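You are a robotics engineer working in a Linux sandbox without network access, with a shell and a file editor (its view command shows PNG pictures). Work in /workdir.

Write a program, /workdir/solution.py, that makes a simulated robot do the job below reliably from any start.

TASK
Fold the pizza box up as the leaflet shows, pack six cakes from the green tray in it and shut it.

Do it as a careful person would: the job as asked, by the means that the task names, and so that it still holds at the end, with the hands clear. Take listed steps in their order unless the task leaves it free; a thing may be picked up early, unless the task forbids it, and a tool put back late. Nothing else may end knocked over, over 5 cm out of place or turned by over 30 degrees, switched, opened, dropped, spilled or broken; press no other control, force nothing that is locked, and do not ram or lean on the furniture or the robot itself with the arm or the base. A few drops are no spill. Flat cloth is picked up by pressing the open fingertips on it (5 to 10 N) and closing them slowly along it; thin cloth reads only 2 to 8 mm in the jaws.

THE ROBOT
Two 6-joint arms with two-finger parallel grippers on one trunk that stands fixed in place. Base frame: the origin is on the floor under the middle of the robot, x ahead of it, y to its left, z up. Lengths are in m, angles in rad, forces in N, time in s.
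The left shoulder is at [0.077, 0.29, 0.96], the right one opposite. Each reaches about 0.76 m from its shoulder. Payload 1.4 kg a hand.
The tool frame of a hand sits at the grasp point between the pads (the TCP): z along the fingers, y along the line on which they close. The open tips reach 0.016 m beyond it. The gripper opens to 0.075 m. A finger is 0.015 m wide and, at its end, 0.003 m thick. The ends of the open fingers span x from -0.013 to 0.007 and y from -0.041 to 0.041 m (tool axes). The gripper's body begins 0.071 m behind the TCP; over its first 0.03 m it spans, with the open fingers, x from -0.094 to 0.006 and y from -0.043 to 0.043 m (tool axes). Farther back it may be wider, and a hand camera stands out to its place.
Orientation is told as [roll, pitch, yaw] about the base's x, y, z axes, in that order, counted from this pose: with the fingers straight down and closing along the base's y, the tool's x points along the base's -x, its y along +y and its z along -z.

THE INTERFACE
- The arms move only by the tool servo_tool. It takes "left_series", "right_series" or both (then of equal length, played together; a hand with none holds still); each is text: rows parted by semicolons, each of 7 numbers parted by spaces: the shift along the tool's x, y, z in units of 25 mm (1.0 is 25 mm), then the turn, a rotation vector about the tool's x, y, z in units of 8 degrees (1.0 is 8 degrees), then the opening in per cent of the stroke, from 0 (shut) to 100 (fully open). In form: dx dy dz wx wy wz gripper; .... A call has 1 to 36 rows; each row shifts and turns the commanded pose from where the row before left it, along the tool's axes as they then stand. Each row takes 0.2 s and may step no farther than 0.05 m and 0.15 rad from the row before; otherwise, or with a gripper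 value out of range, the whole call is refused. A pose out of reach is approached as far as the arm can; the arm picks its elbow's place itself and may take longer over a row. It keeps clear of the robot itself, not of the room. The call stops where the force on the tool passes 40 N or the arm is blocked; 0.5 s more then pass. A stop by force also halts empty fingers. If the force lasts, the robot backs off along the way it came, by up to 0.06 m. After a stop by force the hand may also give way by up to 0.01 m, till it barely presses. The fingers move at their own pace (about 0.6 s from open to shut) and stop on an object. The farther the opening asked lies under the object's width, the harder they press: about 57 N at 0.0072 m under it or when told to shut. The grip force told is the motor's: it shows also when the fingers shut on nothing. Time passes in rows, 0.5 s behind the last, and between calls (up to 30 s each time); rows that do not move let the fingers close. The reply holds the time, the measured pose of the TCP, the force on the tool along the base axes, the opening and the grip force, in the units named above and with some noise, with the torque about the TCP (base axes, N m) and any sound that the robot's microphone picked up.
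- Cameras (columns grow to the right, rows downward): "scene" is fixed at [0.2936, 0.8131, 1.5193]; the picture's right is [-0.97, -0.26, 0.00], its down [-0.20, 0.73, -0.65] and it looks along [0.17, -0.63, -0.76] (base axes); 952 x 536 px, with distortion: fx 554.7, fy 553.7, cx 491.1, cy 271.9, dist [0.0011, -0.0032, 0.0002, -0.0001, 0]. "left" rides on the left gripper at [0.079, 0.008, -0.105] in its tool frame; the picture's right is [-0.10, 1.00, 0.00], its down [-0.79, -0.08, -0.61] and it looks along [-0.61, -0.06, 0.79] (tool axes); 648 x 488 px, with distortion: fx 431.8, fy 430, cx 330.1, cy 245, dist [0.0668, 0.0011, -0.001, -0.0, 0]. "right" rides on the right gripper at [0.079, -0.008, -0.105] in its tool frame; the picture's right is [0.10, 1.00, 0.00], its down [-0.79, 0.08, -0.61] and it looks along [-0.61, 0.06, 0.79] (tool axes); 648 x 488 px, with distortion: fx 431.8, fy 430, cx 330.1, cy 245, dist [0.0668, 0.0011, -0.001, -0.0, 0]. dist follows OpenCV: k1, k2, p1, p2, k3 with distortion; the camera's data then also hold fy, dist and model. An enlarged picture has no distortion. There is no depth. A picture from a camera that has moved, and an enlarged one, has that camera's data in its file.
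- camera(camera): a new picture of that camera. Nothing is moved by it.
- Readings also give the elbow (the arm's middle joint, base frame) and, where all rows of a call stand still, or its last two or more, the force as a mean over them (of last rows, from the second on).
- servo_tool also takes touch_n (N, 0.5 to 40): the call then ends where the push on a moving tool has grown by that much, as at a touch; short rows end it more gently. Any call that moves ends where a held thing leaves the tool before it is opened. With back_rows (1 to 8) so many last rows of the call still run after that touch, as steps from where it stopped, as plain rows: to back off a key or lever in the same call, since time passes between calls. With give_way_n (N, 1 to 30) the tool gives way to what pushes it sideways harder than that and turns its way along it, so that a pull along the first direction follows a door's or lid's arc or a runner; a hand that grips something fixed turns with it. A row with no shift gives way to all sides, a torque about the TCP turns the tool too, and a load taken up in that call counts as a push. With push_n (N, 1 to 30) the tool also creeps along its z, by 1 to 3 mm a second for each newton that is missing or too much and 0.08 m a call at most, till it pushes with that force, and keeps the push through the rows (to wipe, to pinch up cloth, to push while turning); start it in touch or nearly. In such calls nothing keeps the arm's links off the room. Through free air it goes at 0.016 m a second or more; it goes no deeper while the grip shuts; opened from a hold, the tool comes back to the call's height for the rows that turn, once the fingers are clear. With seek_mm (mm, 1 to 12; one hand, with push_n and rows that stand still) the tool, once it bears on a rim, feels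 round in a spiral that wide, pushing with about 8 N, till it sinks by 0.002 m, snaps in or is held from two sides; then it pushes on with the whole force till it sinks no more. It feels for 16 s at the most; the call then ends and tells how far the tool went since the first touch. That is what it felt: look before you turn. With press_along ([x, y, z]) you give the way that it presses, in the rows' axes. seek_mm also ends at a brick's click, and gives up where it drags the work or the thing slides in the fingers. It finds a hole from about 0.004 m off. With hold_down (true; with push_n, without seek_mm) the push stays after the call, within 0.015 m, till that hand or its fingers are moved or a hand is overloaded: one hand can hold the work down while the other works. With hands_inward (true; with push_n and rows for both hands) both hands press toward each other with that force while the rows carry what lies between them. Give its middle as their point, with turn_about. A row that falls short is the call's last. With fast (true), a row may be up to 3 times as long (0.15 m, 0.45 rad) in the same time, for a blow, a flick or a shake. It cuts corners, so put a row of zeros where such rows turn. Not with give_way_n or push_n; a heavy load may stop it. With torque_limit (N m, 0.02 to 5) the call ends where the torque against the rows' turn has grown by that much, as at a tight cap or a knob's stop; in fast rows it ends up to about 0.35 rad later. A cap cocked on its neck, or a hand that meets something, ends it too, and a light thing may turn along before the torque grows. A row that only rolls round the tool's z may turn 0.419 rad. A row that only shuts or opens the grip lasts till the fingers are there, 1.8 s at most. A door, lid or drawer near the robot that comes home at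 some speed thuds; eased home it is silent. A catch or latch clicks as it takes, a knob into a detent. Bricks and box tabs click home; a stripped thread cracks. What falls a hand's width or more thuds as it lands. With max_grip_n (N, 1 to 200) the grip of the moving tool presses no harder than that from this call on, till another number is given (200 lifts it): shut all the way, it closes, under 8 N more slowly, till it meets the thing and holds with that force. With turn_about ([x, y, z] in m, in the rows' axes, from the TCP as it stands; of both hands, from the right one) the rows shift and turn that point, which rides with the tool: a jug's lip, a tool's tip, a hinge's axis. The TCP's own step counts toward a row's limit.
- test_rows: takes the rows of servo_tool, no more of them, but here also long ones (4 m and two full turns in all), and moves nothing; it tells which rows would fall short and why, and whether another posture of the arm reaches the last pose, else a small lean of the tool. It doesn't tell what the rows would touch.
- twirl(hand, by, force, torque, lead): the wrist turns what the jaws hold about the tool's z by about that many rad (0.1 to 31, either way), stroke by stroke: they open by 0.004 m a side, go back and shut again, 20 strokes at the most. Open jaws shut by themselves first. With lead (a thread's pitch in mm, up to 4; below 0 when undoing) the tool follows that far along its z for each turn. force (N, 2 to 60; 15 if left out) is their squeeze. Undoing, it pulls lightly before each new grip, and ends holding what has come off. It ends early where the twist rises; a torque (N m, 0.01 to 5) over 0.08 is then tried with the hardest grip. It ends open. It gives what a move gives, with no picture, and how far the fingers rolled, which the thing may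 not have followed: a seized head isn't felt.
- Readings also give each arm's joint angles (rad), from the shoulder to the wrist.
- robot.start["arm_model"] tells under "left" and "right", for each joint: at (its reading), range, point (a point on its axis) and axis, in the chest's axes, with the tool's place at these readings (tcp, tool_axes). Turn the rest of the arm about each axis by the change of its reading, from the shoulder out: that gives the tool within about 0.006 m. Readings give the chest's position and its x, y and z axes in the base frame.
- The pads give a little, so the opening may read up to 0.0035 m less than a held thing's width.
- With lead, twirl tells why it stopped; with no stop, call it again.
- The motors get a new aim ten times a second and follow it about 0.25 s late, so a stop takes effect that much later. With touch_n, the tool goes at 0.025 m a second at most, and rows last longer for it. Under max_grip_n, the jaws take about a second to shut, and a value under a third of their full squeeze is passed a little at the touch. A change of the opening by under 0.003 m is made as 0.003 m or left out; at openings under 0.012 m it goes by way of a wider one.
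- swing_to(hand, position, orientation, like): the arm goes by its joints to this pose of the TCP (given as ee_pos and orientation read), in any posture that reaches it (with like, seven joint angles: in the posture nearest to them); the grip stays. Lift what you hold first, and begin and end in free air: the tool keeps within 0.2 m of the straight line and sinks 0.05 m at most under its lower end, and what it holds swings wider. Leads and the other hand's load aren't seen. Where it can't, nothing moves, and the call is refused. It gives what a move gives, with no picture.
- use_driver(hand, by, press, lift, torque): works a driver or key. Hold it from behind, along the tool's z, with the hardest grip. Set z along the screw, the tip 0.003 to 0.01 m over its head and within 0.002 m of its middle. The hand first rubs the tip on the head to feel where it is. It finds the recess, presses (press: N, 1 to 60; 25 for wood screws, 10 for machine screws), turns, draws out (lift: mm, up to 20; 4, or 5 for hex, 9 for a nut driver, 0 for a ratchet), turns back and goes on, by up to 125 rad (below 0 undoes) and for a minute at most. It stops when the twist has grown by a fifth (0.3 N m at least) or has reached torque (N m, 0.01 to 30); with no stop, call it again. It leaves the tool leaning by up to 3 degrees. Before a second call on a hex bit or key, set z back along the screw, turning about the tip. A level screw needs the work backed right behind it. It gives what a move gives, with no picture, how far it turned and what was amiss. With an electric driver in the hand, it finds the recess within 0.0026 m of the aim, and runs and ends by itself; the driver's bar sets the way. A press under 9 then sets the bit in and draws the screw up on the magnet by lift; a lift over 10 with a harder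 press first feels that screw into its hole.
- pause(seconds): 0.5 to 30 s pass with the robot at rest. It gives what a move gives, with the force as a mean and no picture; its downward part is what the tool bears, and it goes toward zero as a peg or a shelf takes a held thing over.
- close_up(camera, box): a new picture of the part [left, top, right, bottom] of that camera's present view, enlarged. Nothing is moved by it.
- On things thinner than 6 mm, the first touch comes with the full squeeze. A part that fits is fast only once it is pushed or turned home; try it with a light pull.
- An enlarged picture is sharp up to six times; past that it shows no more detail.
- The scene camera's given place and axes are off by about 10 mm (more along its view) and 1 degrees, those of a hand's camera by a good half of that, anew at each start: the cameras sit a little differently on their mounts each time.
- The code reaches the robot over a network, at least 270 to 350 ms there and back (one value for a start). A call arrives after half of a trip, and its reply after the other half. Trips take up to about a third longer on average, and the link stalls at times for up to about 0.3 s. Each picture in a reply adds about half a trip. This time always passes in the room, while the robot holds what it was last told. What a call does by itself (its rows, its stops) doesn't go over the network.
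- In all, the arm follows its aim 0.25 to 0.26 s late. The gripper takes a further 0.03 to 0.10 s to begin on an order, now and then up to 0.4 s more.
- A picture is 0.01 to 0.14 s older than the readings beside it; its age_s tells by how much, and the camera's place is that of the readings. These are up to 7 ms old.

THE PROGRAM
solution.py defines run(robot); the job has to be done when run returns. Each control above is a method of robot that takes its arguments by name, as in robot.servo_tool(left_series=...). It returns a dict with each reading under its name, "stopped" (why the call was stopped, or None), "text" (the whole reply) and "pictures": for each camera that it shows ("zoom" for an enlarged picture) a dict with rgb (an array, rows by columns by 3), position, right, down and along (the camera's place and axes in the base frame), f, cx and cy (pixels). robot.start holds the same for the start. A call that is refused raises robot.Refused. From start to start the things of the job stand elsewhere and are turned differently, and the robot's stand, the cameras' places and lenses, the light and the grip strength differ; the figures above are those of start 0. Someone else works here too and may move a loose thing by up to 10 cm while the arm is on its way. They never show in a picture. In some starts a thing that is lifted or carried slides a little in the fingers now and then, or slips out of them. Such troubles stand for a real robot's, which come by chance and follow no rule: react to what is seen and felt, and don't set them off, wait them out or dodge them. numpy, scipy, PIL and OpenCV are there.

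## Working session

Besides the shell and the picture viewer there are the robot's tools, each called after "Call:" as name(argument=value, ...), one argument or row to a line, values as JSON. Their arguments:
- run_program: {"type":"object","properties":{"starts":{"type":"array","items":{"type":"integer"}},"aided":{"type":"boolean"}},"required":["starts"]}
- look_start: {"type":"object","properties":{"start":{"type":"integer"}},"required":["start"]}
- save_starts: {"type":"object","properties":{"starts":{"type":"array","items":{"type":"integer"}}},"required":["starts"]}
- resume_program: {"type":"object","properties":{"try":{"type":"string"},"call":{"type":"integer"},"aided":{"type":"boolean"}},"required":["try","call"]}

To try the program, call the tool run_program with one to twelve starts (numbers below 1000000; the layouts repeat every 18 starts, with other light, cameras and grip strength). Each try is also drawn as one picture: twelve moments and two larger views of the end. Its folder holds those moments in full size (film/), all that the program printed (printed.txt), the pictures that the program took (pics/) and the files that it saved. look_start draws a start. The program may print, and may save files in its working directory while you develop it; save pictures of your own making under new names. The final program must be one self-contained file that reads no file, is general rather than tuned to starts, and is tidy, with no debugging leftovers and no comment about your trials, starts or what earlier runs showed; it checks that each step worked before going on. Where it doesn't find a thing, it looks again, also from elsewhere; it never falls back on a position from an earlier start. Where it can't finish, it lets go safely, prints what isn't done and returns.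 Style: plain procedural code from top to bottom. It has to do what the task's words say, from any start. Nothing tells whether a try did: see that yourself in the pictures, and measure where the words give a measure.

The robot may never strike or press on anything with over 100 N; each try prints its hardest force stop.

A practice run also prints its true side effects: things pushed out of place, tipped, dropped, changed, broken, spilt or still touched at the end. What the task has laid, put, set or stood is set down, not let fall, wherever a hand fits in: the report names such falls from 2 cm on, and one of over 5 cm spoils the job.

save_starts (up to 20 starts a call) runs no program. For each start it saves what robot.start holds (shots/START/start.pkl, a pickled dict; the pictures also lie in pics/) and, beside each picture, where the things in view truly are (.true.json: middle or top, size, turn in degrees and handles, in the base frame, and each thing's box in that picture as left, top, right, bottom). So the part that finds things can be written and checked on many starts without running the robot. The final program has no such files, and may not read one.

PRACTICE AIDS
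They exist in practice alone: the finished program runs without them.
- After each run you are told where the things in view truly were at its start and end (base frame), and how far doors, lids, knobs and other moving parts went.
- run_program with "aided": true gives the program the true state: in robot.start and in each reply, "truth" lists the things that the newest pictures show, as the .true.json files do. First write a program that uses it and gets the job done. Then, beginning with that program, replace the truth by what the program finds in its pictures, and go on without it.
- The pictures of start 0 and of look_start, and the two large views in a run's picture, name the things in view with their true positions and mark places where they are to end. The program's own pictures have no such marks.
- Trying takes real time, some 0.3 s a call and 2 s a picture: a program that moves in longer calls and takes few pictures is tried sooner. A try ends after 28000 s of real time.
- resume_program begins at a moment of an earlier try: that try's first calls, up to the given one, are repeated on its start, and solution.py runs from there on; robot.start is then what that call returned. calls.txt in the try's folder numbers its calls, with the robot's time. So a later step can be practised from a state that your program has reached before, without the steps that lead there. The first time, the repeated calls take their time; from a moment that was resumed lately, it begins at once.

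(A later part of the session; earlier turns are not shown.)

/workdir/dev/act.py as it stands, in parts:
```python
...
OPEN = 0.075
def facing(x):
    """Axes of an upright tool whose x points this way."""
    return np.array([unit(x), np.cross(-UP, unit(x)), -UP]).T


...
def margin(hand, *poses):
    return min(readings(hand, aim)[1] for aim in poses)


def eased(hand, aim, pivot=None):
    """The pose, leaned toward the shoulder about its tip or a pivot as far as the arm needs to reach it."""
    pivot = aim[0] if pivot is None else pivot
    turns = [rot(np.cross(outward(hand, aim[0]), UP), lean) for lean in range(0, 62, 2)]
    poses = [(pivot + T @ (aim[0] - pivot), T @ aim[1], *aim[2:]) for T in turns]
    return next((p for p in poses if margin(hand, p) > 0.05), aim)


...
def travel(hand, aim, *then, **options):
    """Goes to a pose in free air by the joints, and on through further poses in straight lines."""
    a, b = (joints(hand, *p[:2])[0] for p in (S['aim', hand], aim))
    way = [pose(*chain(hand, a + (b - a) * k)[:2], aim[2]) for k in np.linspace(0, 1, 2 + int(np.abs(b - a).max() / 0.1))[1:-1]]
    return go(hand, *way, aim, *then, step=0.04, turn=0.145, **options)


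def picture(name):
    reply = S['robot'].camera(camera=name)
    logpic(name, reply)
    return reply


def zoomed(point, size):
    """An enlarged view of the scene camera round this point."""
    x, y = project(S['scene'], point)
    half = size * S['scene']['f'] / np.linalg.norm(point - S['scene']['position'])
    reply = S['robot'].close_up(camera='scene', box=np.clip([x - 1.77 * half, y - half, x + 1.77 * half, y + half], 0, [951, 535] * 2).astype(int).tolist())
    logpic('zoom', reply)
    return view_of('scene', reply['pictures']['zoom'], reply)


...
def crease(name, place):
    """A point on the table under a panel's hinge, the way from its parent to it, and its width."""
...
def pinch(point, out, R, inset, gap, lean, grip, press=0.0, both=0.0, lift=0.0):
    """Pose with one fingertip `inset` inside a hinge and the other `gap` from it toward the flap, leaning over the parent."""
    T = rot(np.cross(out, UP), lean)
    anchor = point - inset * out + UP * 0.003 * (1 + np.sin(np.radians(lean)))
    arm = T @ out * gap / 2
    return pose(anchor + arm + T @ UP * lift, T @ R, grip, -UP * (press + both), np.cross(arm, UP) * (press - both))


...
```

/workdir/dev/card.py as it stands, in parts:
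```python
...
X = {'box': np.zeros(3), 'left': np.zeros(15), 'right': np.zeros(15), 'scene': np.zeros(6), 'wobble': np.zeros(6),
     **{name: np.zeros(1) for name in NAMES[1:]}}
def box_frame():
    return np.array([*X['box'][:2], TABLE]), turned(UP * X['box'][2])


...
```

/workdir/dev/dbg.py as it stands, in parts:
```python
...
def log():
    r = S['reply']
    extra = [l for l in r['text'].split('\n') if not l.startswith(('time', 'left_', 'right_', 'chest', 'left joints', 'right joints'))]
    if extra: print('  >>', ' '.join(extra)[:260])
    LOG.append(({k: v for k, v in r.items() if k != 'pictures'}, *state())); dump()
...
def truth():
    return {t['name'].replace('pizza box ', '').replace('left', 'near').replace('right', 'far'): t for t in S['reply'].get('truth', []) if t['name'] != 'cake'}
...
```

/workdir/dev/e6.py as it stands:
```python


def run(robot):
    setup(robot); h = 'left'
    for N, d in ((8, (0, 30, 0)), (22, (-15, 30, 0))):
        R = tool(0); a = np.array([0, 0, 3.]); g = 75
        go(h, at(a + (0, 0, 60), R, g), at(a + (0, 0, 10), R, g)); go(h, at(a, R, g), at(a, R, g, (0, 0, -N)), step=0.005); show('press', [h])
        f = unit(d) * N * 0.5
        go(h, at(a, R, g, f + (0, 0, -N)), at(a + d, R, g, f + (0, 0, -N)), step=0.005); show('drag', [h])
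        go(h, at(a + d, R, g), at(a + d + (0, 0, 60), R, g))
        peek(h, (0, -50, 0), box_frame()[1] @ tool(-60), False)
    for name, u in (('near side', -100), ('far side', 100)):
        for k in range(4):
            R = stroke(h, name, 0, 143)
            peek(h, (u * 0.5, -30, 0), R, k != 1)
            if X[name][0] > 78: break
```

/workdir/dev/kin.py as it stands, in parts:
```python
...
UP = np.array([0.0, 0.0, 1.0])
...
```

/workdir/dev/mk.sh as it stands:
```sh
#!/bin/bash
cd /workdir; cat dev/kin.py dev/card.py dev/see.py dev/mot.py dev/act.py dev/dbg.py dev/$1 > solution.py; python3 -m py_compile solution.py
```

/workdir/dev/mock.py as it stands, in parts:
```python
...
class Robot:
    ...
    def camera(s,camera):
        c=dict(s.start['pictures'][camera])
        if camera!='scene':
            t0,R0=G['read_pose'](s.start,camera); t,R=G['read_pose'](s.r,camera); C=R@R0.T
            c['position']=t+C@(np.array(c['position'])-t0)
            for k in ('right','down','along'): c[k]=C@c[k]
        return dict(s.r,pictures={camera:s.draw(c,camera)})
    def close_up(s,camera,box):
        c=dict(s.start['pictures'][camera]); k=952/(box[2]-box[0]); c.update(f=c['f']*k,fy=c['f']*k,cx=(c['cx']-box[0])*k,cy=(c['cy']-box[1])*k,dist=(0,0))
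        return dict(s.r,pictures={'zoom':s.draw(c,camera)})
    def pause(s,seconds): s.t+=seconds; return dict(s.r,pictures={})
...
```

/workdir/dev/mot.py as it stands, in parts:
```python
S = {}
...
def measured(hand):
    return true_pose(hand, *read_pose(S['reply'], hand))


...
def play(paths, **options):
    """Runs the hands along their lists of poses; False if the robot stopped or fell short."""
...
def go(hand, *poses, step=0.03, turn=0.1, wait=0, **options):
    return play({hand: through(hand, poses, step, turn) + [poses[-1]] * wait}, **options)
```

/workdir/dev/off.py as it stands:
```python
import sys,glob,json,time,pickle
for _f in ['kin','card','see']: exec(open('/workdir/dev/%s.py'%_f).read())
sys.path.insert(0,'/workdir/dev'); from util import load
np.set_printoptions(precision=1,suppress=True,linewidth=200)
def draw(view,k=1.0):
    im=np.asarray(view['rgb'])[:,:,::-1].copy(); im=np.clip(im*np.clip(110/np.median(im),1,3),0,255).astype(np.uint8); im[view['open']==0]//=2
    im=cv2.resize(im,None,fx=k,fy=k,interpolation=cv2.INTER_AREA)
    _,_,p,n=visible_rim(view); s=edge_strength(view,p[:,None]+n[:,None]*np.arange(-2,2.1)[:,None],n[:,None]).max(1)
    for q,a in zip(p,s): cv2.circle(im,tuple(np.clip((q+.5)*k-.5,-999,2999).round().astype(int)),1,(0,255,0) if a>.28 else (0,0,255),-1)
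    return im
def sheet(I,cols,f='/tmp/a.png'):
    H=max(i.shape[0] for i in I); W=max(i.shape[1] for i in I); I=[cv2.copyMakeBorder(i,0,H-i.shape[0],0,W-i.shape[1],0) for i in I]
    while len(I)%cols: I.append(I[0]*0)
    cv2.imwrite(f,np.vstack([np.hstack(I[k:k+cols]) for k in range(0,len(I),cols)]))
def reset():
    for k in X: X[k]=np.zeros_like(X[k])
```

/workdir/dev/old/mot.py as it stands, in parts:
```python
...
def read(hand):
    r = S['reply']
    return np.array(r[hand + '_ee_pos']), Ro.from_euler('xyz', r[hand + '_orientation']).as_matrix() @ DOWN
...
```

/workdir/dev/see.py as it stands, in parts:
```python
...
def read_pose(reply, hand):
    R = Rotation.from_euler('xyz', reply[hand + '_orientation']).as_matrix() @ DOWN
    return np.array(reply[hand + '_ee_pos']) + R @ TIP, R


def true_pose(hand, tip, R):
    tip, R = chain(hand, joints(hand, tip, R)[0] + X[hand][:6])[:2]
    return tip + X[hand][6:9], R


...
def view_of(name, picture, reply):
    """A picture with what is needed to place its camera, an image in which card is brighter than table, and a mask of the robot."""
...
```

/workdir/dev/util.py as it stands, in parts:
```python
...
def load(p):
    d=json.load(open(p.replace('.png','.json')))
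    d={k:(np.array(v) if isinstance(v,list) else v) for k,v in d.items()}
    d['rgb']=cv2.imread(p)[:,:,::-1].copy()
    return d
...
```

```bash
cd /workdir; cat runs/015*/printed.txt | head -60
```

```text
Traceback (most recent call last):
  File "solution.py", line 618, in run
    setup(robot); h = 'left'
    ~~~~~^^^^^^^
  File "solution.py", line 606, in setup
    survey('left', [(0, -90, 0, 0, 15), (60, -60, -85, 0, 25), (-60, 40, -85, 0, -15), (0, 110, 0, 30, 0), (0, 60, 0, -30, 0), (60, 200, 85, 0, 25), (-60, 100, 85, 0, -15), (0, 260, 0, 0, 0)], S['scene'])
    ~~~~~~^^^^^^^^^^^^^^^^^^^^^^^^^^^^^^^^^^^^^^^^^^^^^^^^^^^^^^^^^^^^^^^^^^^^^^^^^^^^^^^^^^^^^^^^^^^^^^^^^^^^^^^^^^^^^^^^^^^^^^^^^^^^^^^^^^^^^^^^^^^^^^^^^^^^^^^^^^^^^^^^^^^^^^^^^^^^^^^^^^^^^^^^^^^^^^^^^^
  File "solution.py", line 507, in survey
    quality = calibrate(hand, replies, scene)
  File "solution.py", line 328, in calibrate
    views = [view_of(hand, reply['pictures'][hand], reply) for reply in replies]
             ~~~~~~~^^^^^^^^^^^^^^^^^^^^^^^^^^^^^^^^^^^^^^
  File "solution.py", line 176, in view_of
    view['tool'] = read_pose(reply, name)
                   ~~~~~~~~~^^^^^^^^^^^^^
  File "solution.py", line 153, in read_pose
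    R = Rotation.from_euler('xyz', reply[hand + '_orientation']).as_matrix() @ DOWN
                                   ~~~~~^^^^^^^^^^^^^^^^^^^^^^^
KeyError: 'left_orientation'
```

```bash
cd /workdir; python3 - <<'E'
s=open('dev/act.py').read()
s=s.replace("reply = S['robot'].camera(camera=name)","reply = {**S['reply'], **S['robot'].camera(camera=name)}")
s=s.replace("""    reply = S['robot'].close_up(camera='scene', box=np.clip([x - 1.77 * half, y - half, x + 1.77 * half, y + half], 0, [951, 535] * 2).astype(int).tolist())""",
"""    box = np.clip([x - 1.77 * half, y - half, x + 1.77 * half, y + half], 0, [951, 535] * 2)
    reply = {**S['reply'], **S['robot'].close_up(camera='scene', box=box.astype(int).tolist())}""")
open('dev/act.py','w').write(s)
s=open('dev/mock.py').read()
s=s.replace("return dict(s.r,pictures={camera:","return dict(text='',stopped=None,pictures={camera:").replace("return dict(s.r,pictures={'zoom'","return dict(text='',stopped=None,pictures={'zoom'")
open('dev/mock.py','w').write(s)
E
sh dev/mk.sh e6.py; python3 dev/mock.py 3 | tail -1
```

```text
mock: time 220 calls 74 pics 24
```

Call:
run_program(
  starts=[3],
  aided=true,
)

```text
start 3: the program ran to its end; ended at 235 s after 98 calls; force stops 1, the hardest at 40 N; side effects: none; picture: runs/016_start3/film.png
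truly, at the start (base frame, m): pizza box middle [0.435, 0.186, 0.741], turned 6.0 degrees; cake middle [0.452, -0.251, 0.758], turned -1.0 degrees; pizza box inside top [0.435, 0.188, 0.743], turned 6.0 degrees; cake middle [0.454, -0.173, 0.758], turned -1.0 degrees; cake middle [0.376, -0.093, 0.758], turned -1.0 degrees; cake middle [0.374, -0.171, 0.758], turned -1.0 degrees; cake middle [0.372, -0.249, 0.758], turned -1.0 degrees; cake middle [0.456, -0.095, 0.758], turned -1.0 degrees; green tray middle [0.414, -0.172, 0.747], turned -1.0 degrees; pizza box left front ear middle [0.32, 0.066, 0.741], turned to -0.0 degrees (shut 90.0, open 0.0); pizza box left side middle [0.308, 0.173, 0.741], turned to 0.0 degrees (shut 90.0, open 0.0); pizza box front wall middle [0.446, 0.08, 0.741], turned to -0.0 degrees (shut 90.0, open 0.0); pizza box wall top middle [0.449, 0.051, 0.741], turned to -0.0 degrees (shut 90.0, open 0.0); pizza box left back ear middle [0.297, 0.279, 0.741], turned to 0.0 degrees (shut 90.0, open 0.0); pizza box inner wall middle [0.452, 0.023, 0.741], turned to -0.0 degrees (shut 90.0, open 0.0); pizza box back wall middle [0.424, 0.293, 0.741], turned to -0.0 degrees (shut 90.0, open 0.0)
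truly, at the end (base frame, m): pizza box middle [0.403, 0.232, 0.741], turned 5.0 degrees; cake middle [0.452, -0.251, 0.758], turned -1.0 degrees; pizza box inside top [0.403, 0.234, 0.743], turned 5.0 degrees; cake middle [0.454, -0.173, 0.758], turned -1.0 degrees; cake middle [0.376, -0.093, 0.758], turned -1.0 degrees; cake middle [0.374, -0.171, 0.758], turned -1.0 degrees; cake middle [0.372, -0.249, 0.758], turned -1.0 degrees; cake middle [0.456, -0.095, 0.758], turned -1.0 degrees; pizza box right side middle [0.527, 0.243, 0.754], turned to 28.8 degrees (shut 90.0, open 0.0); pizza box right back ear middle [0.517, 0.349, 0.754], turned to 0.3 degrees (shut 90.0, open 0.0); pizza box right front ear middle [0.536, 0.136, 0.754], turned to 0.2 degrees (shut 90.0, open 0.0); pizza box back wall middle [0.394, 0.339, 0.742], turned to 0.0 degrees (shut 90.0, open 0.0); pizza box front wall middle [0.413, 0.125, 0.742], turned to 0.2 degrees (shut 90.0, open 0.0); green tray middle [0.414, -0.172, 0.747], turned -1.0 degrees; pizza box wall top middle [0.415, 0.096, 0.742], turned to -0.0 degrees (shut 90.0, open 0.0); pizza box inner wall middle [0.418, 0.068, 0.742], turned to -0.0 degrees (shut 90.0, open 0.0)
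truly, parts that move: pizza box left front ear turns from 90 (shut) to 0 (open) degrees: -0 at the start, -0 to 0.2 on the way, 0.2 at the end; pizza box left side turns from 90 (shut) to 0 (open) degrees: 0 at the start, 0 to 0.4 on the way, 0.1 at the end; pizza box front wall turns from 90 (shut) to 0 (open) degrees: -0 at the start, -0 to 0.2 on the way, 0.2 at the end; pizza box wall top turns from 90 (shut) to 0 (open) degrees: -0 at the start, -0 to -0 on the way, -0 at the end; pizza box left back ear turns from 90 (shut) to 0 (open) degrees: 0 at the start, 0 to 0.3 on the way, 0.3 at the end; pizza box inner wall turns from 90 (shut) to 0 (open) degrees: -0 at the start, -0 to -0 on the way, -0 at the end; pizza box back wall turns from 90 (shut) to 0 (open) degrees: -0 at the start, -0 to 0.1 on the way, 0 at the end; pizza box right side turns from 90 (shut) to 0 (open) degrees: 0 at the start, 0 to 62.3 on the way, 28.8 at the end
 | [97 -2 21] d[-8 -2 -6] r[0 2 0] F[-2  0 18] g53
  >> stops so far: 1, the hardest at 40 N
  >> stops so far: 1, the hardest at 40 N
up t=174 box [0.416, 0.233] 6.0/0 FS=2 | [97 -1 88] d[-2 -1 -7] r[-1  1  0] F[-4  1  0] g75
  >> stops so far: 1, the hardest at 40 N
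peek [412.6 228.2   6.2] [165.     1.03]
  >> stops so far: 1, the hardest at 40 N
  >> stops so far: 1, the hardest at 40 N
down t=184 box [0.416, 0.233] 6.0/0 FS=2 | [116  -5  -4] d[-5 -5 -5] r[-1  1  0] F[-2  0 24] g74
  >> stops so far: 1, the hardest at 40 N
shut t=186 box [0.417, 0.233] 6.0/0 FS=2 | [118  -5  -4] d[ 0 -5 -5] r[-1  0  0] F[ 4  0 22] g68
  >> stops so far: 1, the hardest at 40 N
lean 48 inset 17 t=190 box [0.416, 0.232] 6.0/0 FS=5 | [98 -2 20] d[-7 -2 -8] r[-1  2  0] F[-3  1 19] g51
  >> stops so far: 1, the hardest at 40 N
  >> stops so far: 1, the hardest at 40 N
up t=194 box [0.417, 0.232] 6.0/0 FS=5 | [97  0 89] d[-2  0 -7] r[-1  1  0] F[-1  0 -1] g75
  >> stops so far: 1, the hardest at 40 N
peek [413.  227.7   6.2] [166.     0.99]
  >> stops so far: 1, the hardest at 40 N
  >> stops so far: 1, the hardest at 40 N
down t=202 box [0.417, 0.232] 6.0/0 FS=5 | [118  -4  -4] d[-3 -4 -5] r[-1  1  0] F[-4  0 24] g74
  >> stops so far: 1, the hardest at 40 N
shut t=204 box [0.418, 0.232] 6.0/0 FS=5 | [118  -5  -3] d[ 0 -5 -5] r[-1  0  0] F[ 4 -1 21] g68
  >> stops so far: 1, the hardest at 40 N
lean 48 inset 17 t=209 box [0.413, 0.232] 6.0/0 FS=13 | [100  -3  21] d[-4 -3 -7] r[-1  1  0] F[-1  1 17] g52
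  >> stops so far: 1, the hardest at 40 N
  >> stops so far: 1, the hardest at 40 N
up t=213 box [0.413, 0.232] 6.0/0 FS=13 | [96  1 89] d[-2  1 -7] r[-1  1  0] F[-4  3  0] g75
  >> stops so far: 1, the hardest at 40 N
peek [408.4 227.4   5.8] [167.     0.99]
  >> stops so far: 1, the hardest at 40 N
  >> stops so far: 1, the hardest at 40 N
down t=222 box [0.413, 0.232] 6.0/0 FS=13 | [117  -3  -2] d[-4 -3 -5] r[-1  1  0] F[ 3 -1 19] g75
  >> stops so far: 1, the hardest at 40 N
shut t=224 box [0.413, 0.232] 6.0/0 FS=14 | [115  -4  -1] d[-2 -4 -4] r[-2  1 -1] F[ 3  1 14] g71
  >> stops so far: 1, the hardest at 40 N
lean 48 inset 21 t=227 box [0.403, 0.232] 5.0/0 FS=62 | [96 -2 19] d[-5 -2 -8] r[-2  2 -1] F[ 2  0 15] g50
  >> stops so far: 1, the hardest at 40 N
  >> stops so far: 1, the hardest at 40 N
up t=232 box [0.403, 0.232] 5.0/0 FS=29 | [94  1 90] d[-1  1 -5] r[-1  1  0] F[-2  1  0] g75
  >> stops so far: 1, the hardest at 40 N
peek [399.4 228.6   5.1] [166.     0.98]
```

```bash
cd /workdir; cat runs/016*/printed.txt | head -42
```

```text
calibrated left 8 0.91 [  0.  -8.  44. -22. -22. -61.   4.   0.   5.  -1.  -4.  -2. -17.  -5.   0.]
press t=56 box [0.435, 0.186] 6.0/0  | [-1 -1  1] d[-1 -1 -2] r[0 0 0] F[0 1 9] g75
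drag t=58 box [0.433, 0.206] 7.0/0  | [ 0 29  1] d[ 0 -1 -2] r[0 0 0] F[ 1 -5  9] g75
peek [429.  202.2   6.2] [158.     1.01]
press t=71 box [0.433, 0.206] 7.0/0  | [-2  1 -1] d[-2  1 -4] r[0 0 0] F[ 1 -1 24] g75
drag t=74 box [0.417, 0.234] 7.0/0  | [-23  38  -1] d[-8  8 -4] r[1 1 1] F[ 6 -8 18] g75
peek [412.5 229.6   6.6] [172.   1.]
down t=87 box [0.417, 0.234] 7.0/0  | [-127    2    0] d[-5  2 -2] r[0 1 0] F[ 2 -1 23] g75
shut t=90 box [0.416, 0.233] 7.0/0  | [-123    1    0] d[-5  1 -1] r[0 1 0] F[-3  0 23] g69
lean 46 inset 18 t=93 box [0.415, 0.233] 7.0/0  | [-105   -1   22] d[ 0 -1 -5] r[-1 -1 -1] F[-3 -1 14] g54
up t=97 box [0.415, 0.233] 7.0/0  | [-99   1  94] d[-1  1 -2] r[0 0 0] F[ 2 -1  0] g75
peek [410.5 229.8   6.1] [164.     0.99]
down t=106 box [0.415, 0.233] 7.0/0  | [-127   -1    0] d[-5 -1 -1] r[0 1 0] F[-1 -1 25] g75
  >> stops so far: 1, the hardest at 40 N stopped in row 4 (left hand): the force on the tool passed its limit at 40 N (the readings are from after the stop); the commanded pose is now the measured one
shut t=107 box [0.417, 0.234] 7.0/0  | [-121    2    3] d[0 0 0] r[0 0 0] F[ 0 -1  0] g66
  >> stops so far: 1, the hardest at 40 N
lean 46 inset 16 t=112 box [0.418, 0.234] 7.0/0  | [-109   -3   23] d[-2 -3 -4] r[-1  1  0] F[-2  1 13] g54
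  >> stops so far: 1, the hardest at 40 N
  >> stops so far: 1, the hardest at 40 N
up t=116 box [0.417, 0.234] 7.0/0  | [-103   -1   93] d[-3 -1 -3] r[-1  2  1] F[2 0 0] g75
  >> stops so far: 1, the hardest at 40 N
peek [413.5 232.2   6.2] [157.     0.97]
  >> stops so far: 1, the hardest at 40 N
  >> stops so far: 1, the hardest at 40 N
down t=124 box [0.417, 0.234] 7.0/0  | [-130    0    0] d[-8  0 -1] r[-1  2  0] F[-2  0 25] g75
  >> stops so far: 1, the hardest at 40 N
shut t=126 box [0.417, 0.234] 7.0/0  | [-125   -1    0] d[-6 -1 -1] r[0 2 0] F[-2  0 24] g67
  >> stops so far: 1, the hardest at 40 N
lean 46 inset 16 t=131 box [0.416, 0.233] 7.0/0  | [-106   -3   22] d[ 0 -3 -5] r[-1  0  0] F[-1  0 14] g53
  >> stops so far: 1, the hardest at 40 N
  >> stops so far: 1, the hardest at 40 N
up t=135 box [0.414, 0.233] 6.0/0  | [-102    0   92] d[-2  0 -3] r[-1  1  0] F[ 0  1 -1] g75
  >> stops so far: 1, the hardest at 40 N
peek [410.9 231.6   5.9] [159.     0.99]
  >> stops so far: 1, the hardest at 40 N
  >> stops so far: 1, the hardest at 40 N
down t=143 box [0.414, 0.233] 6.0/0  | [-130   -1    0] d[-8 -1 -1] r[-1  2  0] F[-1 -1 26] g75
  >> stops so far: 1, the hardest at 40 N
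shut t=146 box [0.414, 0.233] 6.0/0  | [-125   -1    1] d[-6 -1 -1] r[0 2 0] F[-1 -1 23] g66
  >> stops so far: 1, the hardest at 40 N
lean 46 inset 16 t=150 box [0.413, 0.233] 6.0/0  | [-107   -2   22] d[ 0 -2 -5] r[-1  0  0] F[-1  0 15] g54
  >> stops so far: 1, the hardest at 40 N
```

```bash
cd /workdir; sed -i "s/'left joints', 'right joints'))\]/'left joints', 'right joints', 'stops so far')) or 'stopped' in l]/" dev/dbg.py; for r in 009 010 011; do echo == $r; grep -v ">>" runs/${r}_start3/printed.txt | cut -c1-150 | head -14; done; sed -n '/def pinch/,$p' runs/011_start3/solution.py | head -50
```

```text
== 009
close t=57 box [0.442, 0.19, 0.741] 7.0 tilt 0 LS=14 | l tcp [-119    0   18] cmd [-115    0    6] F [-4  0  7] g 61.7
arc t=60 box [0.444, 0.19, 0.741] 7.0 tilt 0 LS=33 | l tcp [-115    0   23] cmd [-108    0   -6] F [-3 -1 16] g 54.0
arc t=62 box [0.448, 0.192, 0.741] 8.0 tilt 0 LS=41 | l tcp [-110    1   26] cmd [-102    0   -2] F [-3 -1 10] g 46.7
arc t=64 box [0.448, 0.192, 0.741] 8.0 tilt 0 LS=54 | l tcp [-106    2   30] cmd [-94   0   1] F [-5  1  7] g 46.2
up t=67 box [0.451, 0.194, 0.742] 8.0 tilt 0 LS=24 | l tcp [-123    1   57] cmd [-124    0   56] F [ 3 -1 -1] g 75.0
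close t=71 box [0.453, 0.196, 0.742] 8.0 tilt 0 LS=25 | l tcp [-116   -1   18] cmd [-114    0    6] F [-3  0  5] g 52.5
arc t=74 box [0.458, 0.201, 0.741] 10.0 tilt 0 LS=41 | l tcp [-109   -1   21] cmd [-107    0   -6] F [-4  0 14] g 44.0
arc t=76 box [0.458, 0.201, 0.741] 10.0 tilt 0 LS=55 | l tcp [-105    0   25] cmd [-100    0   -2] F [-2  1 10] g 41.5
arc t=78 box [0.459, 0.201, 0.741] 10.0 tilt 0 LS=71 | l tcp [-98   2  30] cmd [-93   0   0] F [-1 -1 10] g 37.5
up t=81 box [0.461, 0.202, 0.741] 11.0 tilt 0 LS=34 | l tcp [-123    1   57] cmd [-123    0   56] F [1 0 1] g 74.5
close t=85 box [0.464, 0.205, 0.741] 11.0 tilt 0 LS=36 | l tcp [-113    0   18] cmd [-111    0    6] F [-2  1  3] g 48.3
arc t=89 box [0.466, 0.206, 0.741] 12.0 tilt 0 LS=77 | l tcp [-101   -1   19] cmd [-105    0   -7] F [-2  0 12] g 21.3
arc t=91 box [0.466, 0.206, 0.741] 12.0 tilt 0 LS=89 | l tcp [-97   1  21] cmd [-98   0  -3] F [-3  1  6] g 21.3
arc t=92 box [0.466, 0.206, 0.741] 12.0 tilt 0 LS=102 | l tcp [-94   2  21] cmd [-91   0  -1] F [-4  1  5] g 21.3
== 010
drag t=155 box [0.451, 0.364, 0.742] 78.0 tilt 0 LS=59 | l tcp [-86  30  15] cmd [-100   30    1] F [ 2  1 11] g 0.0
over t=167 box [0.448, 0.392, 0.741] 83.0 tilt 0 LS=59 | l tcp [-83  -1  29] cmd [-64   0  -6] F [-3  2 11] g 36.2
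9.7
  rel t=172 box [0.447, 0.399, 0.741] 83.0 tilt 0 LS=55 | l tcp [-90   6  74] cmd [-89   0  82] F [1 0 0] g 74.7
over t=181 box [0.448, 0.396, 0.741] 83.0 tilt 0 LS=45 | l tcp [-70   1  19] cmd [-60   0  -8] F [-3  2  8] g 24.3
0.1
  rel t=186 box [0.446, 0.398, 0.742] 83.0 tilt 0 LS=45 | l tcp [-89   3  72] cmd [-89   0  82] F [0 1 0] g 75.0
over t=195 box [0.448, 0.391, 0.741] 82.0 tilt 0 LS=45 | l tcp [-66   0  17] cmd [-55   0 -10] F [-3  2  9] g 14.7
0.1
  rel t=200 box [0.447, 0.393, 0.741] 83.0 tilt 0 LS=45 | l tcp [-89   2  76] cmd [-89   0  82] F [ 1 -1 -1] g 74.7
over t=210 box [0.448, 0.386, 0.741] 82.0 tilt 0 LS=45 | l tcp [-66   1  17] cmd [-55   0 -10] F [-2  3  8] g 14.3
0.1
  rel t=215 box [0.445, 0.388, 0.741] 82.0 tilt 0 LS=45 | l tcp [-90   4  74] cmd [-89   0  82] F [ 1 -1 -1] g 75.0
over t=224 box [0.446, 0.381, 0.741] 81.0 tilt 0 LS=45 | l tcp [-67   1  16] cmd [-55   0 -10] F [-2  3  8] g 14.3
== 011
over t=155 box [0.468, 0.208, 0.741] 12.0 tilt 0 LS=119 | l tcp [-77  -2  20] cmd [-68   0  -9] F [-3  0  7] g 20.3
0.9
  rel t=160 box [0.469, 0.21, 0.741] 12.0 tilt 0 LS=65 | l tcp [-98  -2  80] cmd [-100    0   82] F [ 1 -1 -1] g 74.5
over t=167 box [0.469, 0.21, 0.741] 11.0 tilt 0 LS=122 | l tcp [-76  -3  21] cmd [-62   0  -9] F [-2 -1  5] g 20.5
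2.5
  rel t=172 box [0.471, 0.212, 0.741] 11.0 tilt 0 LS=69 | l tcp [-89  -2  82] cmd [-94   0  82] F [ 1 -1 -2] g 74.7
over t=178 box [0.473, 0.213, 0.741] 11.0 tilt 0 LS=129 | l tcp [-74  -1  21] cmd [-55   0 -10] F [-6  0  7] g 15.5
3.0
  rel t=183 box [0.474, 0.215, 0.742] 10.0 tilt 0 LS=73 | l tcp [-85  -4  82] cmd [-89   0  82] F [2 0 0] g 75.0
over t=191 box [0.476, 0.216, 0.741] 10.0 tilt 0 LS=135 LFE=-1 LBE=-1 | l tcp [-71  -3  22] cmd [-55   0 -10] F [-3 -2  9] g 15.0
3.2
  rel t=202 box [0.476, 0.218, 0.742] 10.0 tilt 0 LS=80 LFE=-1 LBE=-1 | l tcp [-84  -3  79] cmd [-89   0  82] F [ 1 -1 -1] g 74.7
over t=209 box [0.477, 0.219, 0.742] 10.0 tilt 0 LS=125 LFE=-1 LBE=-1 | l tcp [-77  -2  26] cmd [-51   0 -12] F [-7 -1 13] g 5.0
31.2
def pinch(u_in, z_in, v, lean, gap, side=-1, yaw=-90, g=None):
    """inner fingertip at (u_in, v, z_in); outer finger `gap` mm away toward side; body leans inward."""
    R = tool(yaw, 0 if side < 0 else 180, lean)
    s = np.sign((tool(yaw)[:, 1])[0]) * -side
    return at((u_in, v, z_in), R, gap / 0.75 if g is None else g, tip=TIP + np.array([0, s * gap / 2000, 0]))
def still(h, n=4, **k): play({h: [S[h]] * n}, **k)
def run(robot):
    setup(robot)
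    go('left', pinch(-72, 90, 0, 0, 75))
    for U,a,g,hold in [(-66,25,20,0),(-60,25,20,0),(-55,25,15,0),(-55,25,15,5),(-55,25,6,0),(-55,25,6,0)]:
        S['box'] = tbox()
        go('left', pinch(U, 60, 0, 10, 75), pinch(U, -12, 0, 10, 75),step=0.015)
        go('left', pinch(U, -22, 0, a, 60), pinch(U, -28, 0, a, g), step=0.004,turn=0.08,max_grip_n=20); still('left'); show('over', ['left']); print(S['reply']['left_grip_force'])
        if hold: robot.pause(seconds=hold)
        if hold: snap((-100,0,30),0.1)
        go('left', pinch(U, -15, 0, 15, 75), step=0.008); still('left',2); go('left', pinch(U, 60, 0, 10, 75), step=0.02,turn=0.08); show('  rel', ['left'])
```

```bash
cd /workdir; cat > /tmp/t7.py <<'E'
exec(open('/workdir/dev/off.py').read())
D=pickle.load(open('runs/016_start3/log.pkl','rb'))
for r,St,Xs in D['LOG']:
    X.update(Xs); F=np.array(r['left_wrist_force'])
    if F[2]>5:
        o,B=box_frame(); p,R=true_pose('left',*read_pose(r,'left'))
        print(round(r['time']),B.T@F,np.round(B.T@r['left_wrist_torque']*100),'tips',[(B.T@(p+R[:,1]*s*r['left_grip_width']/2-o)*1000) for s in (-1,1)],r['left_grip_width'],r['left_grip_force'])
E
python3 /tmp/t7.py | head -24
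```

```text
56 [-0.1  1.2  9.1] [-27.   9.   3.] tips [array([ -1.2, -38.1,   1.4]), array([-1.4, 36.9,  1.4])] 0.075 0.0
58 [ 1.3 -4.8  8.9] [-4.  5.  0.] tips [array([-0.2, -8.4,  1.2]), array([ 0. , 66.6,  1.5])] 0.075 0.0
71 [ 0.8 -0.9 23.7] [-24.   9. -18.] tips [array([ -1.9, -37. ,  -0.7]), array([-2.2, 38. , -0.6])] 0.075 0.0
74 [ 6.2 -8.  18.5] [-68.  -3.  15.] tips [array([-22.3,   0.5,  -1.5]), array([-23.3,  75.5,  -0.5])] 0.075 0.3
87 [ 2.1 -0.8 22.8] [-10.  18.   7.] tips [array([-164.6,    2. ,   -1.1]), array([-89.6,   1.6,   0.7])] 0.075 0.1
90 [-2.6 -0.3 22.7] [ -5. -78.  -3.] tips [array([-157.8,    1.3,   -0.4]), array([-89.,   1.,   1.])] 0.0688 11.5
93 [-3.1 -0.6 14.1] [  2. -11.  -5.] tips [array([-123.5,   -0.2,   41.2]), array([-85.8,  -0.9,   3. ])] 0.0537 0.1
106 [-1.4 -1.5 24.8] [ -5. -41.   0.] tips [array([-164.6,   -0.4,   -0.8]), array([-89.6,  -0.7,   0.9])] 0.075 0.1
112 [-1.7  0.6 12.6] [  4. -11.  -6.] tips [array([-127.4,   -2.7,   42.1]), array([-90.9,  -3.2,   2.9])] 0.0535 0.0
124 [-2.1  0.3 25.2] [  2. -85.  -4.] tips [array([-167.7,   -0.3,   -0.3]), array([-92.7,  -0.3,   0.3])] 0.075 0.0
126 [-2.4 -0.4 23.9] [ -2. -82.   1.] tips [array([-158.2,   -0.9,    0. ]), array([-91.2,  -0.9,   0.8])] 0.067 6.8
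131 [-0.7 -0.  14.3] [  7. -17.  -5.] tips [array([-124.4,   -2.3,   41.2]), array([-87.9,  -3.1,   2.9])] 0.053 0.1
143 [-1.3 -1.4 25.5] [  2. -87.   1.] tips [array([-167.2,   -1.4,   -0.2]), array([-92.2,  -1.3,   0.3])] 0.075 0.1
146 [-1.  -0.5 23.3] [ -3. -73.   2.] tips [array([-158.1,   -0.6,    0.5]), array([-91.6,  -0.5,   1. ])] 0.0665 11.2
150 [-1.3  0.1 14.6] [  6. -18.   2.] tips [array([-125.4,   -1.5,   41.7]), array([-88.3,  -2.3,   3. ])] 0.0537 0.0
164 [-3.2  0.2 24. ] [ 14. -80.  -1.] tips [array([80.2, -5.1, -1.5]), array([154.3,  -4.4,  -5.7])] 0.0742 0.1
166 [ 3.9 -1.  21.4] [11. 80.  9.] tips [array([84.9, -5.1, -1.9]), array([152.2,  -4.6,  -4.6])] 0.0673 7.9
170 [-2.3  0.4 18.1] [-0. 27. -5.] tips [array([79. , -1.7,  2. ]), array([115.6,  -1.6,  40.4])] 0.053 0.0
184 [-1.9  0.  24.4] [ 11. -78.   4.] tips [array([79.3, -5.1, -1.7]), array([153.7,  -4.5,  -6. ])] 0.0745 0.0
186 [ 4.4 -0.3 22.3] [11. 76.  7.] tips [array([84.4, -5.5, -2.1]), array([152.1,  -5. ,  -4.9])] 0.0678 10.7
190 [-2.7  0.6 19.2] [-3. 29. -4.] tips [array([80.8, -2.1,  1.7]), array([115.9,  -2. ,  38.6])] 0.051 0.1
202 [-4.2 -0.1 24.1] [  9. -84.  -1.] tips [array([81.2, -4.4, -2. ]), array([155.6,  -3.9,  -5.7])] 0.0745 0.0
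204 [ 4.2 -0.9 21.4] [12. 70.  9.] tips [array([84. , -4.7, -2. ]), array([152.3,  -4.3,  -5. ])] 0.0683 11.8
209 [-0.9  1.4 17.4] [-3. 24. -5.] tips [array([82.2, -3.2,  1.7]), array([117.9,  -2.9,  39.8])] 0.0522 0.1
```

```bash
cd /workdir; sed -n '/^def run/,$p' runs/009_start3/solution.py; for r in 007 008 012; do echo == $r; sed -n '/^def run/,$p' runs/${r}_start*/solution.py | cut -c1-220;  grep -v ">>" runs/${r}_start*/printed.txt | sed 's/box .* tilt 0//' | cut -c1-110 | head -24; done
```

```text
def run(robot):
    setup(robot)
    U=-86
    go('left', pinch(U, 60, 0, -2, 75))
    for k in range(4):
        l0,F,Z=-3,10,-22
        S['box'] = tbox(); a0=truth()['left side']['now']
        go('left', pinch(U, 20, 0, l0, 75), pinch(U, -8, 0, l0, 75), step=0.01)
        g0=15+51*np.cos(np.radians(a0))
        go('left', pinch(U+4, -8, 0, l0, g0, g=(g0-15)/.75), step=0.002, max_grip_n=6); show('close', ['left'])
        go('left', pinch(U+4, Z, 0, l0, g0, g=30), step=0.004, max_grip_n=F)
        for l in [12,24,36]:
            go('left', pinch(U+4, Z-6, 0, l, g0-l*0.3,g=30), turn=0.08); show('arc', ['left'])
        go('left', pinch(U+4, -12, 0, 36, 75), pinch(U, 40, 0, 0, 75), step=0.01); show('up', ['left'])
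        if truth()['left side']['now']>35: break
    robot.pause(seconds=5); snap((-100,0,30),0.1); show('open', ['left'])
    U=-72
    for a,g in [(30,45),(30,38),(30,32),(30,26),(30,20),(30,14)]:
        S['box'] = tbox()
        go('left', pinch(U, 30, 0, 0, 75), pinch(U, -12, 0, 5, 75),step=0.01)
        go('left', pinch(U, -22, 0, 10, 60), pinch(U, -28, 0, a, g), step=0.005,turn=0.08,max_grip_n=20); show('over', ['left']); print(S['reply']['left_grip_force'])
        go('left', pinch(U, -15, 0, 10, 75), pinch(U, 30, 0, 0, 75), step=0.01,turn=0.08); show('  rel', ['left'])
    snap((-100,0,30),0.1)
    robot.pause(seconds=20); snap((-100,0,30),0.1); show('open', ['left'])
== 007
def run(robot):
    begin(robot); S['box'] = tbox(); S['scene'] = robot.start['pictures']['scene']
    go('right', (np.array([0.25,-0.4,1.0]), S['right'][1], 100))
    U=-86
    go('left', pinch(U, 100, 0, -2, 75))
    robot.camera(camera='left')
    for l0,F,Z in [(-3,14,-22),(-3,14,-22),(-3,14,-22)]:
        print('TRIAL',l0,F,Z)
        S['box'] = tbox()
        go('left', pinch(U, 20, 0, l0, 75))
        go('left', pinch(U, -8, 0, l0, 75), step=0.008); show('down', ['left'])
        go('left', pinch(U+4, -8, 0, l0, 62, g=60), step=0.002, max_grip_n=6); show('close', ['left']); print(S['reply']['left_grip_force'])
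        go('left', pinch(U+4, Z, 0, l0, 62, g=40), step=0.004, max_grip_n=F); show('close', ['left']); print(S['reply']['left_grip_force'])
        go('left', pinch(U+4, Z-6, 0, 25, 58,g=40), turn=0.08); show('arc', ['left']); print(S['reply']['left_grip_force'])
        a=truth()['left side']['now']
        go('left', pinch(U+4, -12, 0, 25, 75), step=0.005); show('open', ['left'])
        go('left', pinch(U, 40, 0, 0, 75)); show('up', ['left'])
        if truth()['left side']['now']>12: break
    robot.pause(seconds=5); snap((-100,0,30),0.1); show('open', ['left'])
    # overbend
    for a,g in [(30,50),(35,40),(40,30),(40,25),(40,20),(40,15)]:
        go('left', pinch(U, 30, 0, 0, 75)) if a==30 else None
        go('left', pinch(U, -12, 0, 5, 75),step=0.01) if a==30 else None
        go('left', pinch(U, -15, 0, 10, 50), pinch(U, -20, 0, a, g), step=0.005,turn=0.08,max_grip_n=20); show('over', ['left']); print(S['reply']['left_grip_force'])
        go('left', pinch(U, -15, 0, 10, 70), step=0.005,turn=0.08); show('  rel', ['left'])
    snap((-100,0,30),0.1)
    robot.pause(seconds=20); snap((-100,0,30),0.1); show('open', ['left'])
TRIAL -3 14 -22
down t=10   | l tcp [-124   -3   18] cmd [-124    0    6] F [-4  0 10] g 74.7
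close t=12  LS=1 | l tcp [-119   -3   18] cmd [-114    0    6] F [-5  1  8] g 58.3
5.3
close t=13  LS=2 | l tcp [-118   -3   17] cmd [-114    0   -8] F [-6 -1 22] g 56.5
15.0
arc t=16  LS=7 | l tcp [-104   -1   23] cmd [-102    0   -1] F [ 0  0 10] g 35.0
0.2
open t=18  LS=7 | l tcp [-120   -2   34] cmd [-109    0   18] F [ 0 -1  7] g 74.5
up t=20  LS=7 | l tcp [-125   -1   54] cmd [-123    0   56] F [1 0 0] g 74.7
TRIAL -3 14 -22
down t=23  LS=7 | l tcp [-124   -3   18] cmd [-124    0    6] F [-3  1  8] g 74.5
close t=25  LS=7 | l tcp [-119   -2   18] cmd [-114    0    6] F [-3  0  7] g 62.0
4.0
close t=26  LS=8 | l tcp [-119   -2   17] cmd [-114    0   -8] F [-8 -1 23] g 59.5
12.4
arc t=29  LS=11 | l tcp [-109   -1   24] cmd [-102    0   -1] F [-1  0 11] g 40.0
0.1
open t=31  LS=11 | l tcp [-124   -2   34] cmd [-109    0   18] F [ 2 -2  7] g 74.2
up t=33  LS=11 | l tcp [-126    0   54] cmd [-123    0   56] F [ 3 -1  0] g 74.5
TRIAL -3 14 -22
down t=36  LS=11 | l tcp [-125   -3   18] cmd [-124    0    6] F [-2  0  9] g 74.5
close t=38  LS=12 | l tcp [-119   -2   18] cmd [-114    0    6] F [-5 -1  9] g 60.2
4.4
== 008
def run(robot):
    begin(robot); S['box'] = tbox(); S['scene'] = robot.start['pictures']['scene']
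    U=-86
    go('left', pinch(U, 60, 0, -2, 75))
    for k in range(4):
        l0,F,Z=-3,10,-22
        S['box'] = tbox(); a0=truth()['left side']['now']
        go('left', pinch(U, 20, 0, l0, 75), pinch(U, -8, 0, l0, 75), step=0.01)
        g0=15+51*np.cos(np.radians(a0))
        go('left', pinch(U+4, -8, 0, l0, g0, g=(g0-15)/.75), step=0.002, max_grip_n=6); show('close', ['left'])
        go('left', pinch(U+4, Z, 0, l0, g0, g=30), step=0.004, max_grip_n=F)
        for l in [12,24,36]:
            go('left', pinch(U+4, Z-6, 0, l, g0-l*0.3,g=30), turn=0.08); show('arc', ['left'])
        go('left', pinch(U+4, -12, 0, 36, 75), pinch(U, 40, 0, 0, 75), step=0.01); show('up', ['left'])
        if truth()['left side']['now']>35: break
    robot.pause(seconds=5); snap((-100,0,30),0.1); show('open', ['left'])
    U=-72
    for a,g in [(30,45),(30,38),(30,32),(30,26),(30,20),(30,14)]:
        S['box'] = tbox()
        go('left', pinch(U, 30, 0, 0, 75), pinch(U, -12, 0, 5, 75),step=0.01)
        go('left', pinch(U, -22, 0, 10, 60), pinch(U, -28, 0, a, g), step=0.005,turn=0.08,max_grip_n=20); show('over', ['left']); print(S['reply']['left_grip_force'])
        go('left', pinch(U, -15, 0, 10, 75), pinch(U, 30, 0, 0, 75), step=0.01,turn=0.08); show('  rel', ['left'])
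    snap((-100,0,30),0.1)
    robot.pause(seconds=20); snap((-100,0,30),0.1); show('open', ['left'])
Traceback (most recent call last):
  File "solution.py", line 112, in run
    begin(robot); S['box'] = tbox(); S['scene'] = robot.start['pictures']['scene']
                                                  ~~~~~~~~~~~~~~~~~~~~~~~^^^^^^^^^
KeyError: 'scene'
== 012
def run(robot):
    setup(robot)
    o,B=S['box']
    Rl = tool(-90,180,25); Rr = tool(50, -130, 25)
    go('left', at((-168, -10, 100), Rl))
    go('right', at((0, -160, 100), Rr)); go('right', at((0, -160, 15), Rr))
    for z in [0,-10,-20,-30]:
        go('right', at((0, -160, z), Rr), step=0.005); show('hold',['right'])
    go('left', at((-168, -10, 15), Rl))
    for z in [0, -8]:
        go('left', at((-168, -10, z), Rl), step=0.005); show('down', ['left'])
    for u in [-150,-135,-125]:
        go('left', at((u, -10, -5), Rl), step=0.005); show('in', ['left'])
    robot.camera(camera='left'); snap((-100,0,30),0.1)
    for a in [0,10,20,30,45,60,75,90,105,120,135,150,160]:
        t = np.radians(a); pre=np.interp(a,[0,45,90],[25,18,5])
        r=np.interp(a,[0,45,90],[51,42,38])
        go('left', at((-101.5 - r * np.cos(t)+pre, -10, r * np.sin(t)), Rl), step=0.005); show('arc %d'%a, ['left'])
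        if a in (30,150): robot.camera(camera='left'); snap((-100,0,30),0.1)
    go('left', at((-100, -10, 60), Rl), at((-150, -10, 80), Rl), step=0.01); show('back')
    snap((-100,0,30),0.1)
hold t=10   | r tcp [  -4 -162   25] cmd [  -4 -165   15] F [ 0 -1  7] g 0.0
hold t=12   | r tcp [  -4 -162   24] cmd [  -4 -165    5] F [-3 -5 14] g 0.0
hold t=13   | r tcp [  -4 -162   23] cmd [  -4 -165   -5] F [-3 -7 23] g 0.0
hold t=14   | r tcp [  -4 -163   21] cmd [  -4 -165  -15] F [ -6 -10  31] g 0.0
down t=17   | l tcp [-175  -11  112] cmd [-175  -10   15] F [0 0 1] g 0.0
down t=18   | l tcp [-175  -11  112] cmd [-175  -10    7] F [-1  0  1] g 0.0
in t=19   | l tcp [-160   -4  112] cmd [-157  -10   10] F [-1  1 -2] g 0.0
in t=21   | l tcp [-145   -4  112] cmd [-142  -10   10] F [-1  1  0] g 0.0
in t=22   | l tcp [-136   -4  112] cmd [-132  -10   10] F [-1  1  0] g 0.0
arc 0 t=24   | l tcp [-135   -5  115] cmd [-134  -10   15] F [ 0  0 -1] g 0.0
arc 10 t=26   | l tcp [-133   -6  124] cmd [-133  -10   23] F [ 0  0 -2] g 0.0
arc 20 t=27   | l tcp [-132   -6  132] cmd [-131  -10   31] F [-1  0 -2] g 0.0
arc 30 t=28   | l tcp [-128   -7  138] cmd [-127  -10   37] F [ 1  0 -1] g 0.0
arc 45 t=31   | l tcp [-121   -8  147] cmd [-120  -10   44] F [-1  0  0] g 0.0
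arc 60 t=32   | l tcp [-116   -8  153] cmd [-115  -10   50] F [-1  0  0] g 0.0
arc 75 t=33   | l tcp [-110   -7  156] cmd [-109  -10   52] F [-1  1 -1] g 0.0
arc 90 t=34   | l tcp [-106   -6  155] cmd [-103  -10   53] F [-2  0 -1] g 0.0
arc 105 t=36   | l tcp [-98  -6 154] cmd [-93 -10  51] F [-2  1  0] g 0.0
arc 120 t=37   | l tcp [-88  -5 150] cmd [-84 -10  47] F [-2  0  1] g 0.0
arc 135 t=38   | l tcp [-81  -5 144] cmd [-76 -10  41] F [-1  0  0] g 0.0
arc 150 t=40   | l tcp [-73  -5 137] cmd [-70 -10  34] F [-1  0  0] g 0.0
arc 160 t=42   | l tcp [-68  -7 134] cmd [-68 -10  27] F [-1  1  0] g 0.0
back t=45   | l tcp [-157   -8  194] cmd [-157  -10   95] F [ 1  0 -1] g 0.0 | r tcp [  -3 -162   22] cmd [  -
```

```bash
cd /workdir; cat >> dev/dbg.py <<'E'
def resume(robot, run):
    import json
    D = pickle.load(open('/workdir/runs/%s/log.pkl' % run, 'rb'))
    r, St, Xs = min(D['LOG'], key=lambda l: abs(l[0]['time'] - robot.start['time']))
    print('resumed', r['time'], robot.start['time'])
    S.update(St); X.update(Xs); S['robot'], S['reply'] = robot, robot.start
    c = {k: np.array(v) if isinstance(v, list) else v for k, v in json.load(open('/workdir/runs/%s/pics/000_scene.json' % run)).items()}
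    S['scene'] = view_of('scene', dict(c, rgb=cv2.imread('/workdir/runs/%s/pics/000_scene.png' % run)[:, :, ::-1].copy()), robot.start)
E
head -30 runs/016_start3/calls.txt | tail -16 | cut -c1-100
cat > dev/e7.py <<'E'


def info(tag, name):
    r = S['reply']; p, R = measured('left'); o, B = box_frame(); T = truth()
    tips = sorted([(B.T @ (p + R[:, 1] * s * r['left_grip_width'] / 2 - o) * 1000) for s in (-1, 1)], key=lambda t: abs(t[0]) + abs(t[1]))
    print(tag, '%.1f' % r['time'], 'box', np.round(B.T @ (np.array(T['pizza box']['centre']) - o) * 1000)[:2] if 'pizza box' in T else '', 'A', T.get(name, {}).get('now'), 'in', tips[0].round(1), 'out', tips[1].round(1), 'F', np.round(B.T @ r['left_wrist_force']), 'g %.1f %.1f' % (r['left_grip_width'] * 1000, r['left_grip_force']))


def catch(hand, name, place, inset, force, mode):
    point, out, width = crease(name, place)
    R = max((facing(sign * np.cross(out, UP)) for sign in (-1, 1)), key=lambda R: margin(hand, *(pinch(point, out, R, inset, 0.06, lean, 0) for lean in (0, 35))))
    at = lambda *a, **k: pinch(point, out, R, inset, *a, **k)
    wide = inset + width + 0.006
    travel(hand, eased(hand, at(wide, -3, wide, lift=0.075)), at(wide, -3, wide, lift=0.012))
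    go(hand, at(wide, -3, wide), at(wide, -3, wide, 7, 7), step=0.004, wait=1); info('down', name)
    p, M = measured(hand)
    side = M[:, 1] * np.sign(M[:, 1] @ out)
    point = point + (p - side * wide / 2 - at(0, 0, 0)[0])
    gap = inset + width
    lean = -3
    go(hand, at(gap, lean, gap - 0.012, 9, 7), wait=4, max_grip_n=force); info('shut', name)
    if mode == 'hold':
        go(hand, at(gap, 8, gap - 0.012, 18), max_grip_n=force); info('8', name)
        for k in range(3):
            S['reply'] = S['robot'].pause(seconds=1); info('hold', name)
        top = 8
    else:
        top = 32
        path = [at(g, l, g - 0.012, 20) for l in np.linspace(-3, top, mode + 1)[1:] for g in [inset * np.cos(np.radians(l)) + np.sqrt(width ** 2 - (inset * np.sin(np.radians(l))) ** 2)]]
        play({hand: path}, max_grip_n=force); info('lean', name)
    go(hand, at(OPEN, top, OPEN), step=0.01, wait=1)
    go(hand, eased(hand, at(OPEN, top / 2, OPEN, lift=0.06))); info('up', name)


def run(robot):
    resume(robot, '016_start3'); h = 'left'
    for name in ('near side', 'far side'):
        for inset, force, mode in ((0.012, 8, 'hold'), (0.012, 8, 6)):
            print(name, inset, force, mode)
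            catch(h, name, 0, inset, force, mode)
E
sh dev/mk.sh e7.py
```

```text
15 38.8 s servo_tool
16 39.1 s camera
17 53.7 s servo_tool
18 55.8 s servo_tool
19 58.5 s servo_tool
20 60.4 s servo_tool
21 63.3 s servo_tool
22 63.7 s camera
23 67.6 s servo_tool
24 70.7 s servo_tool
25 73.8 s servo_tool
26 76.8 s servo_tool
27 79.8 s servo_tool
28 80.2 s camera
29 83.9 s servo_tool
30 87.0 s servo_tool
```

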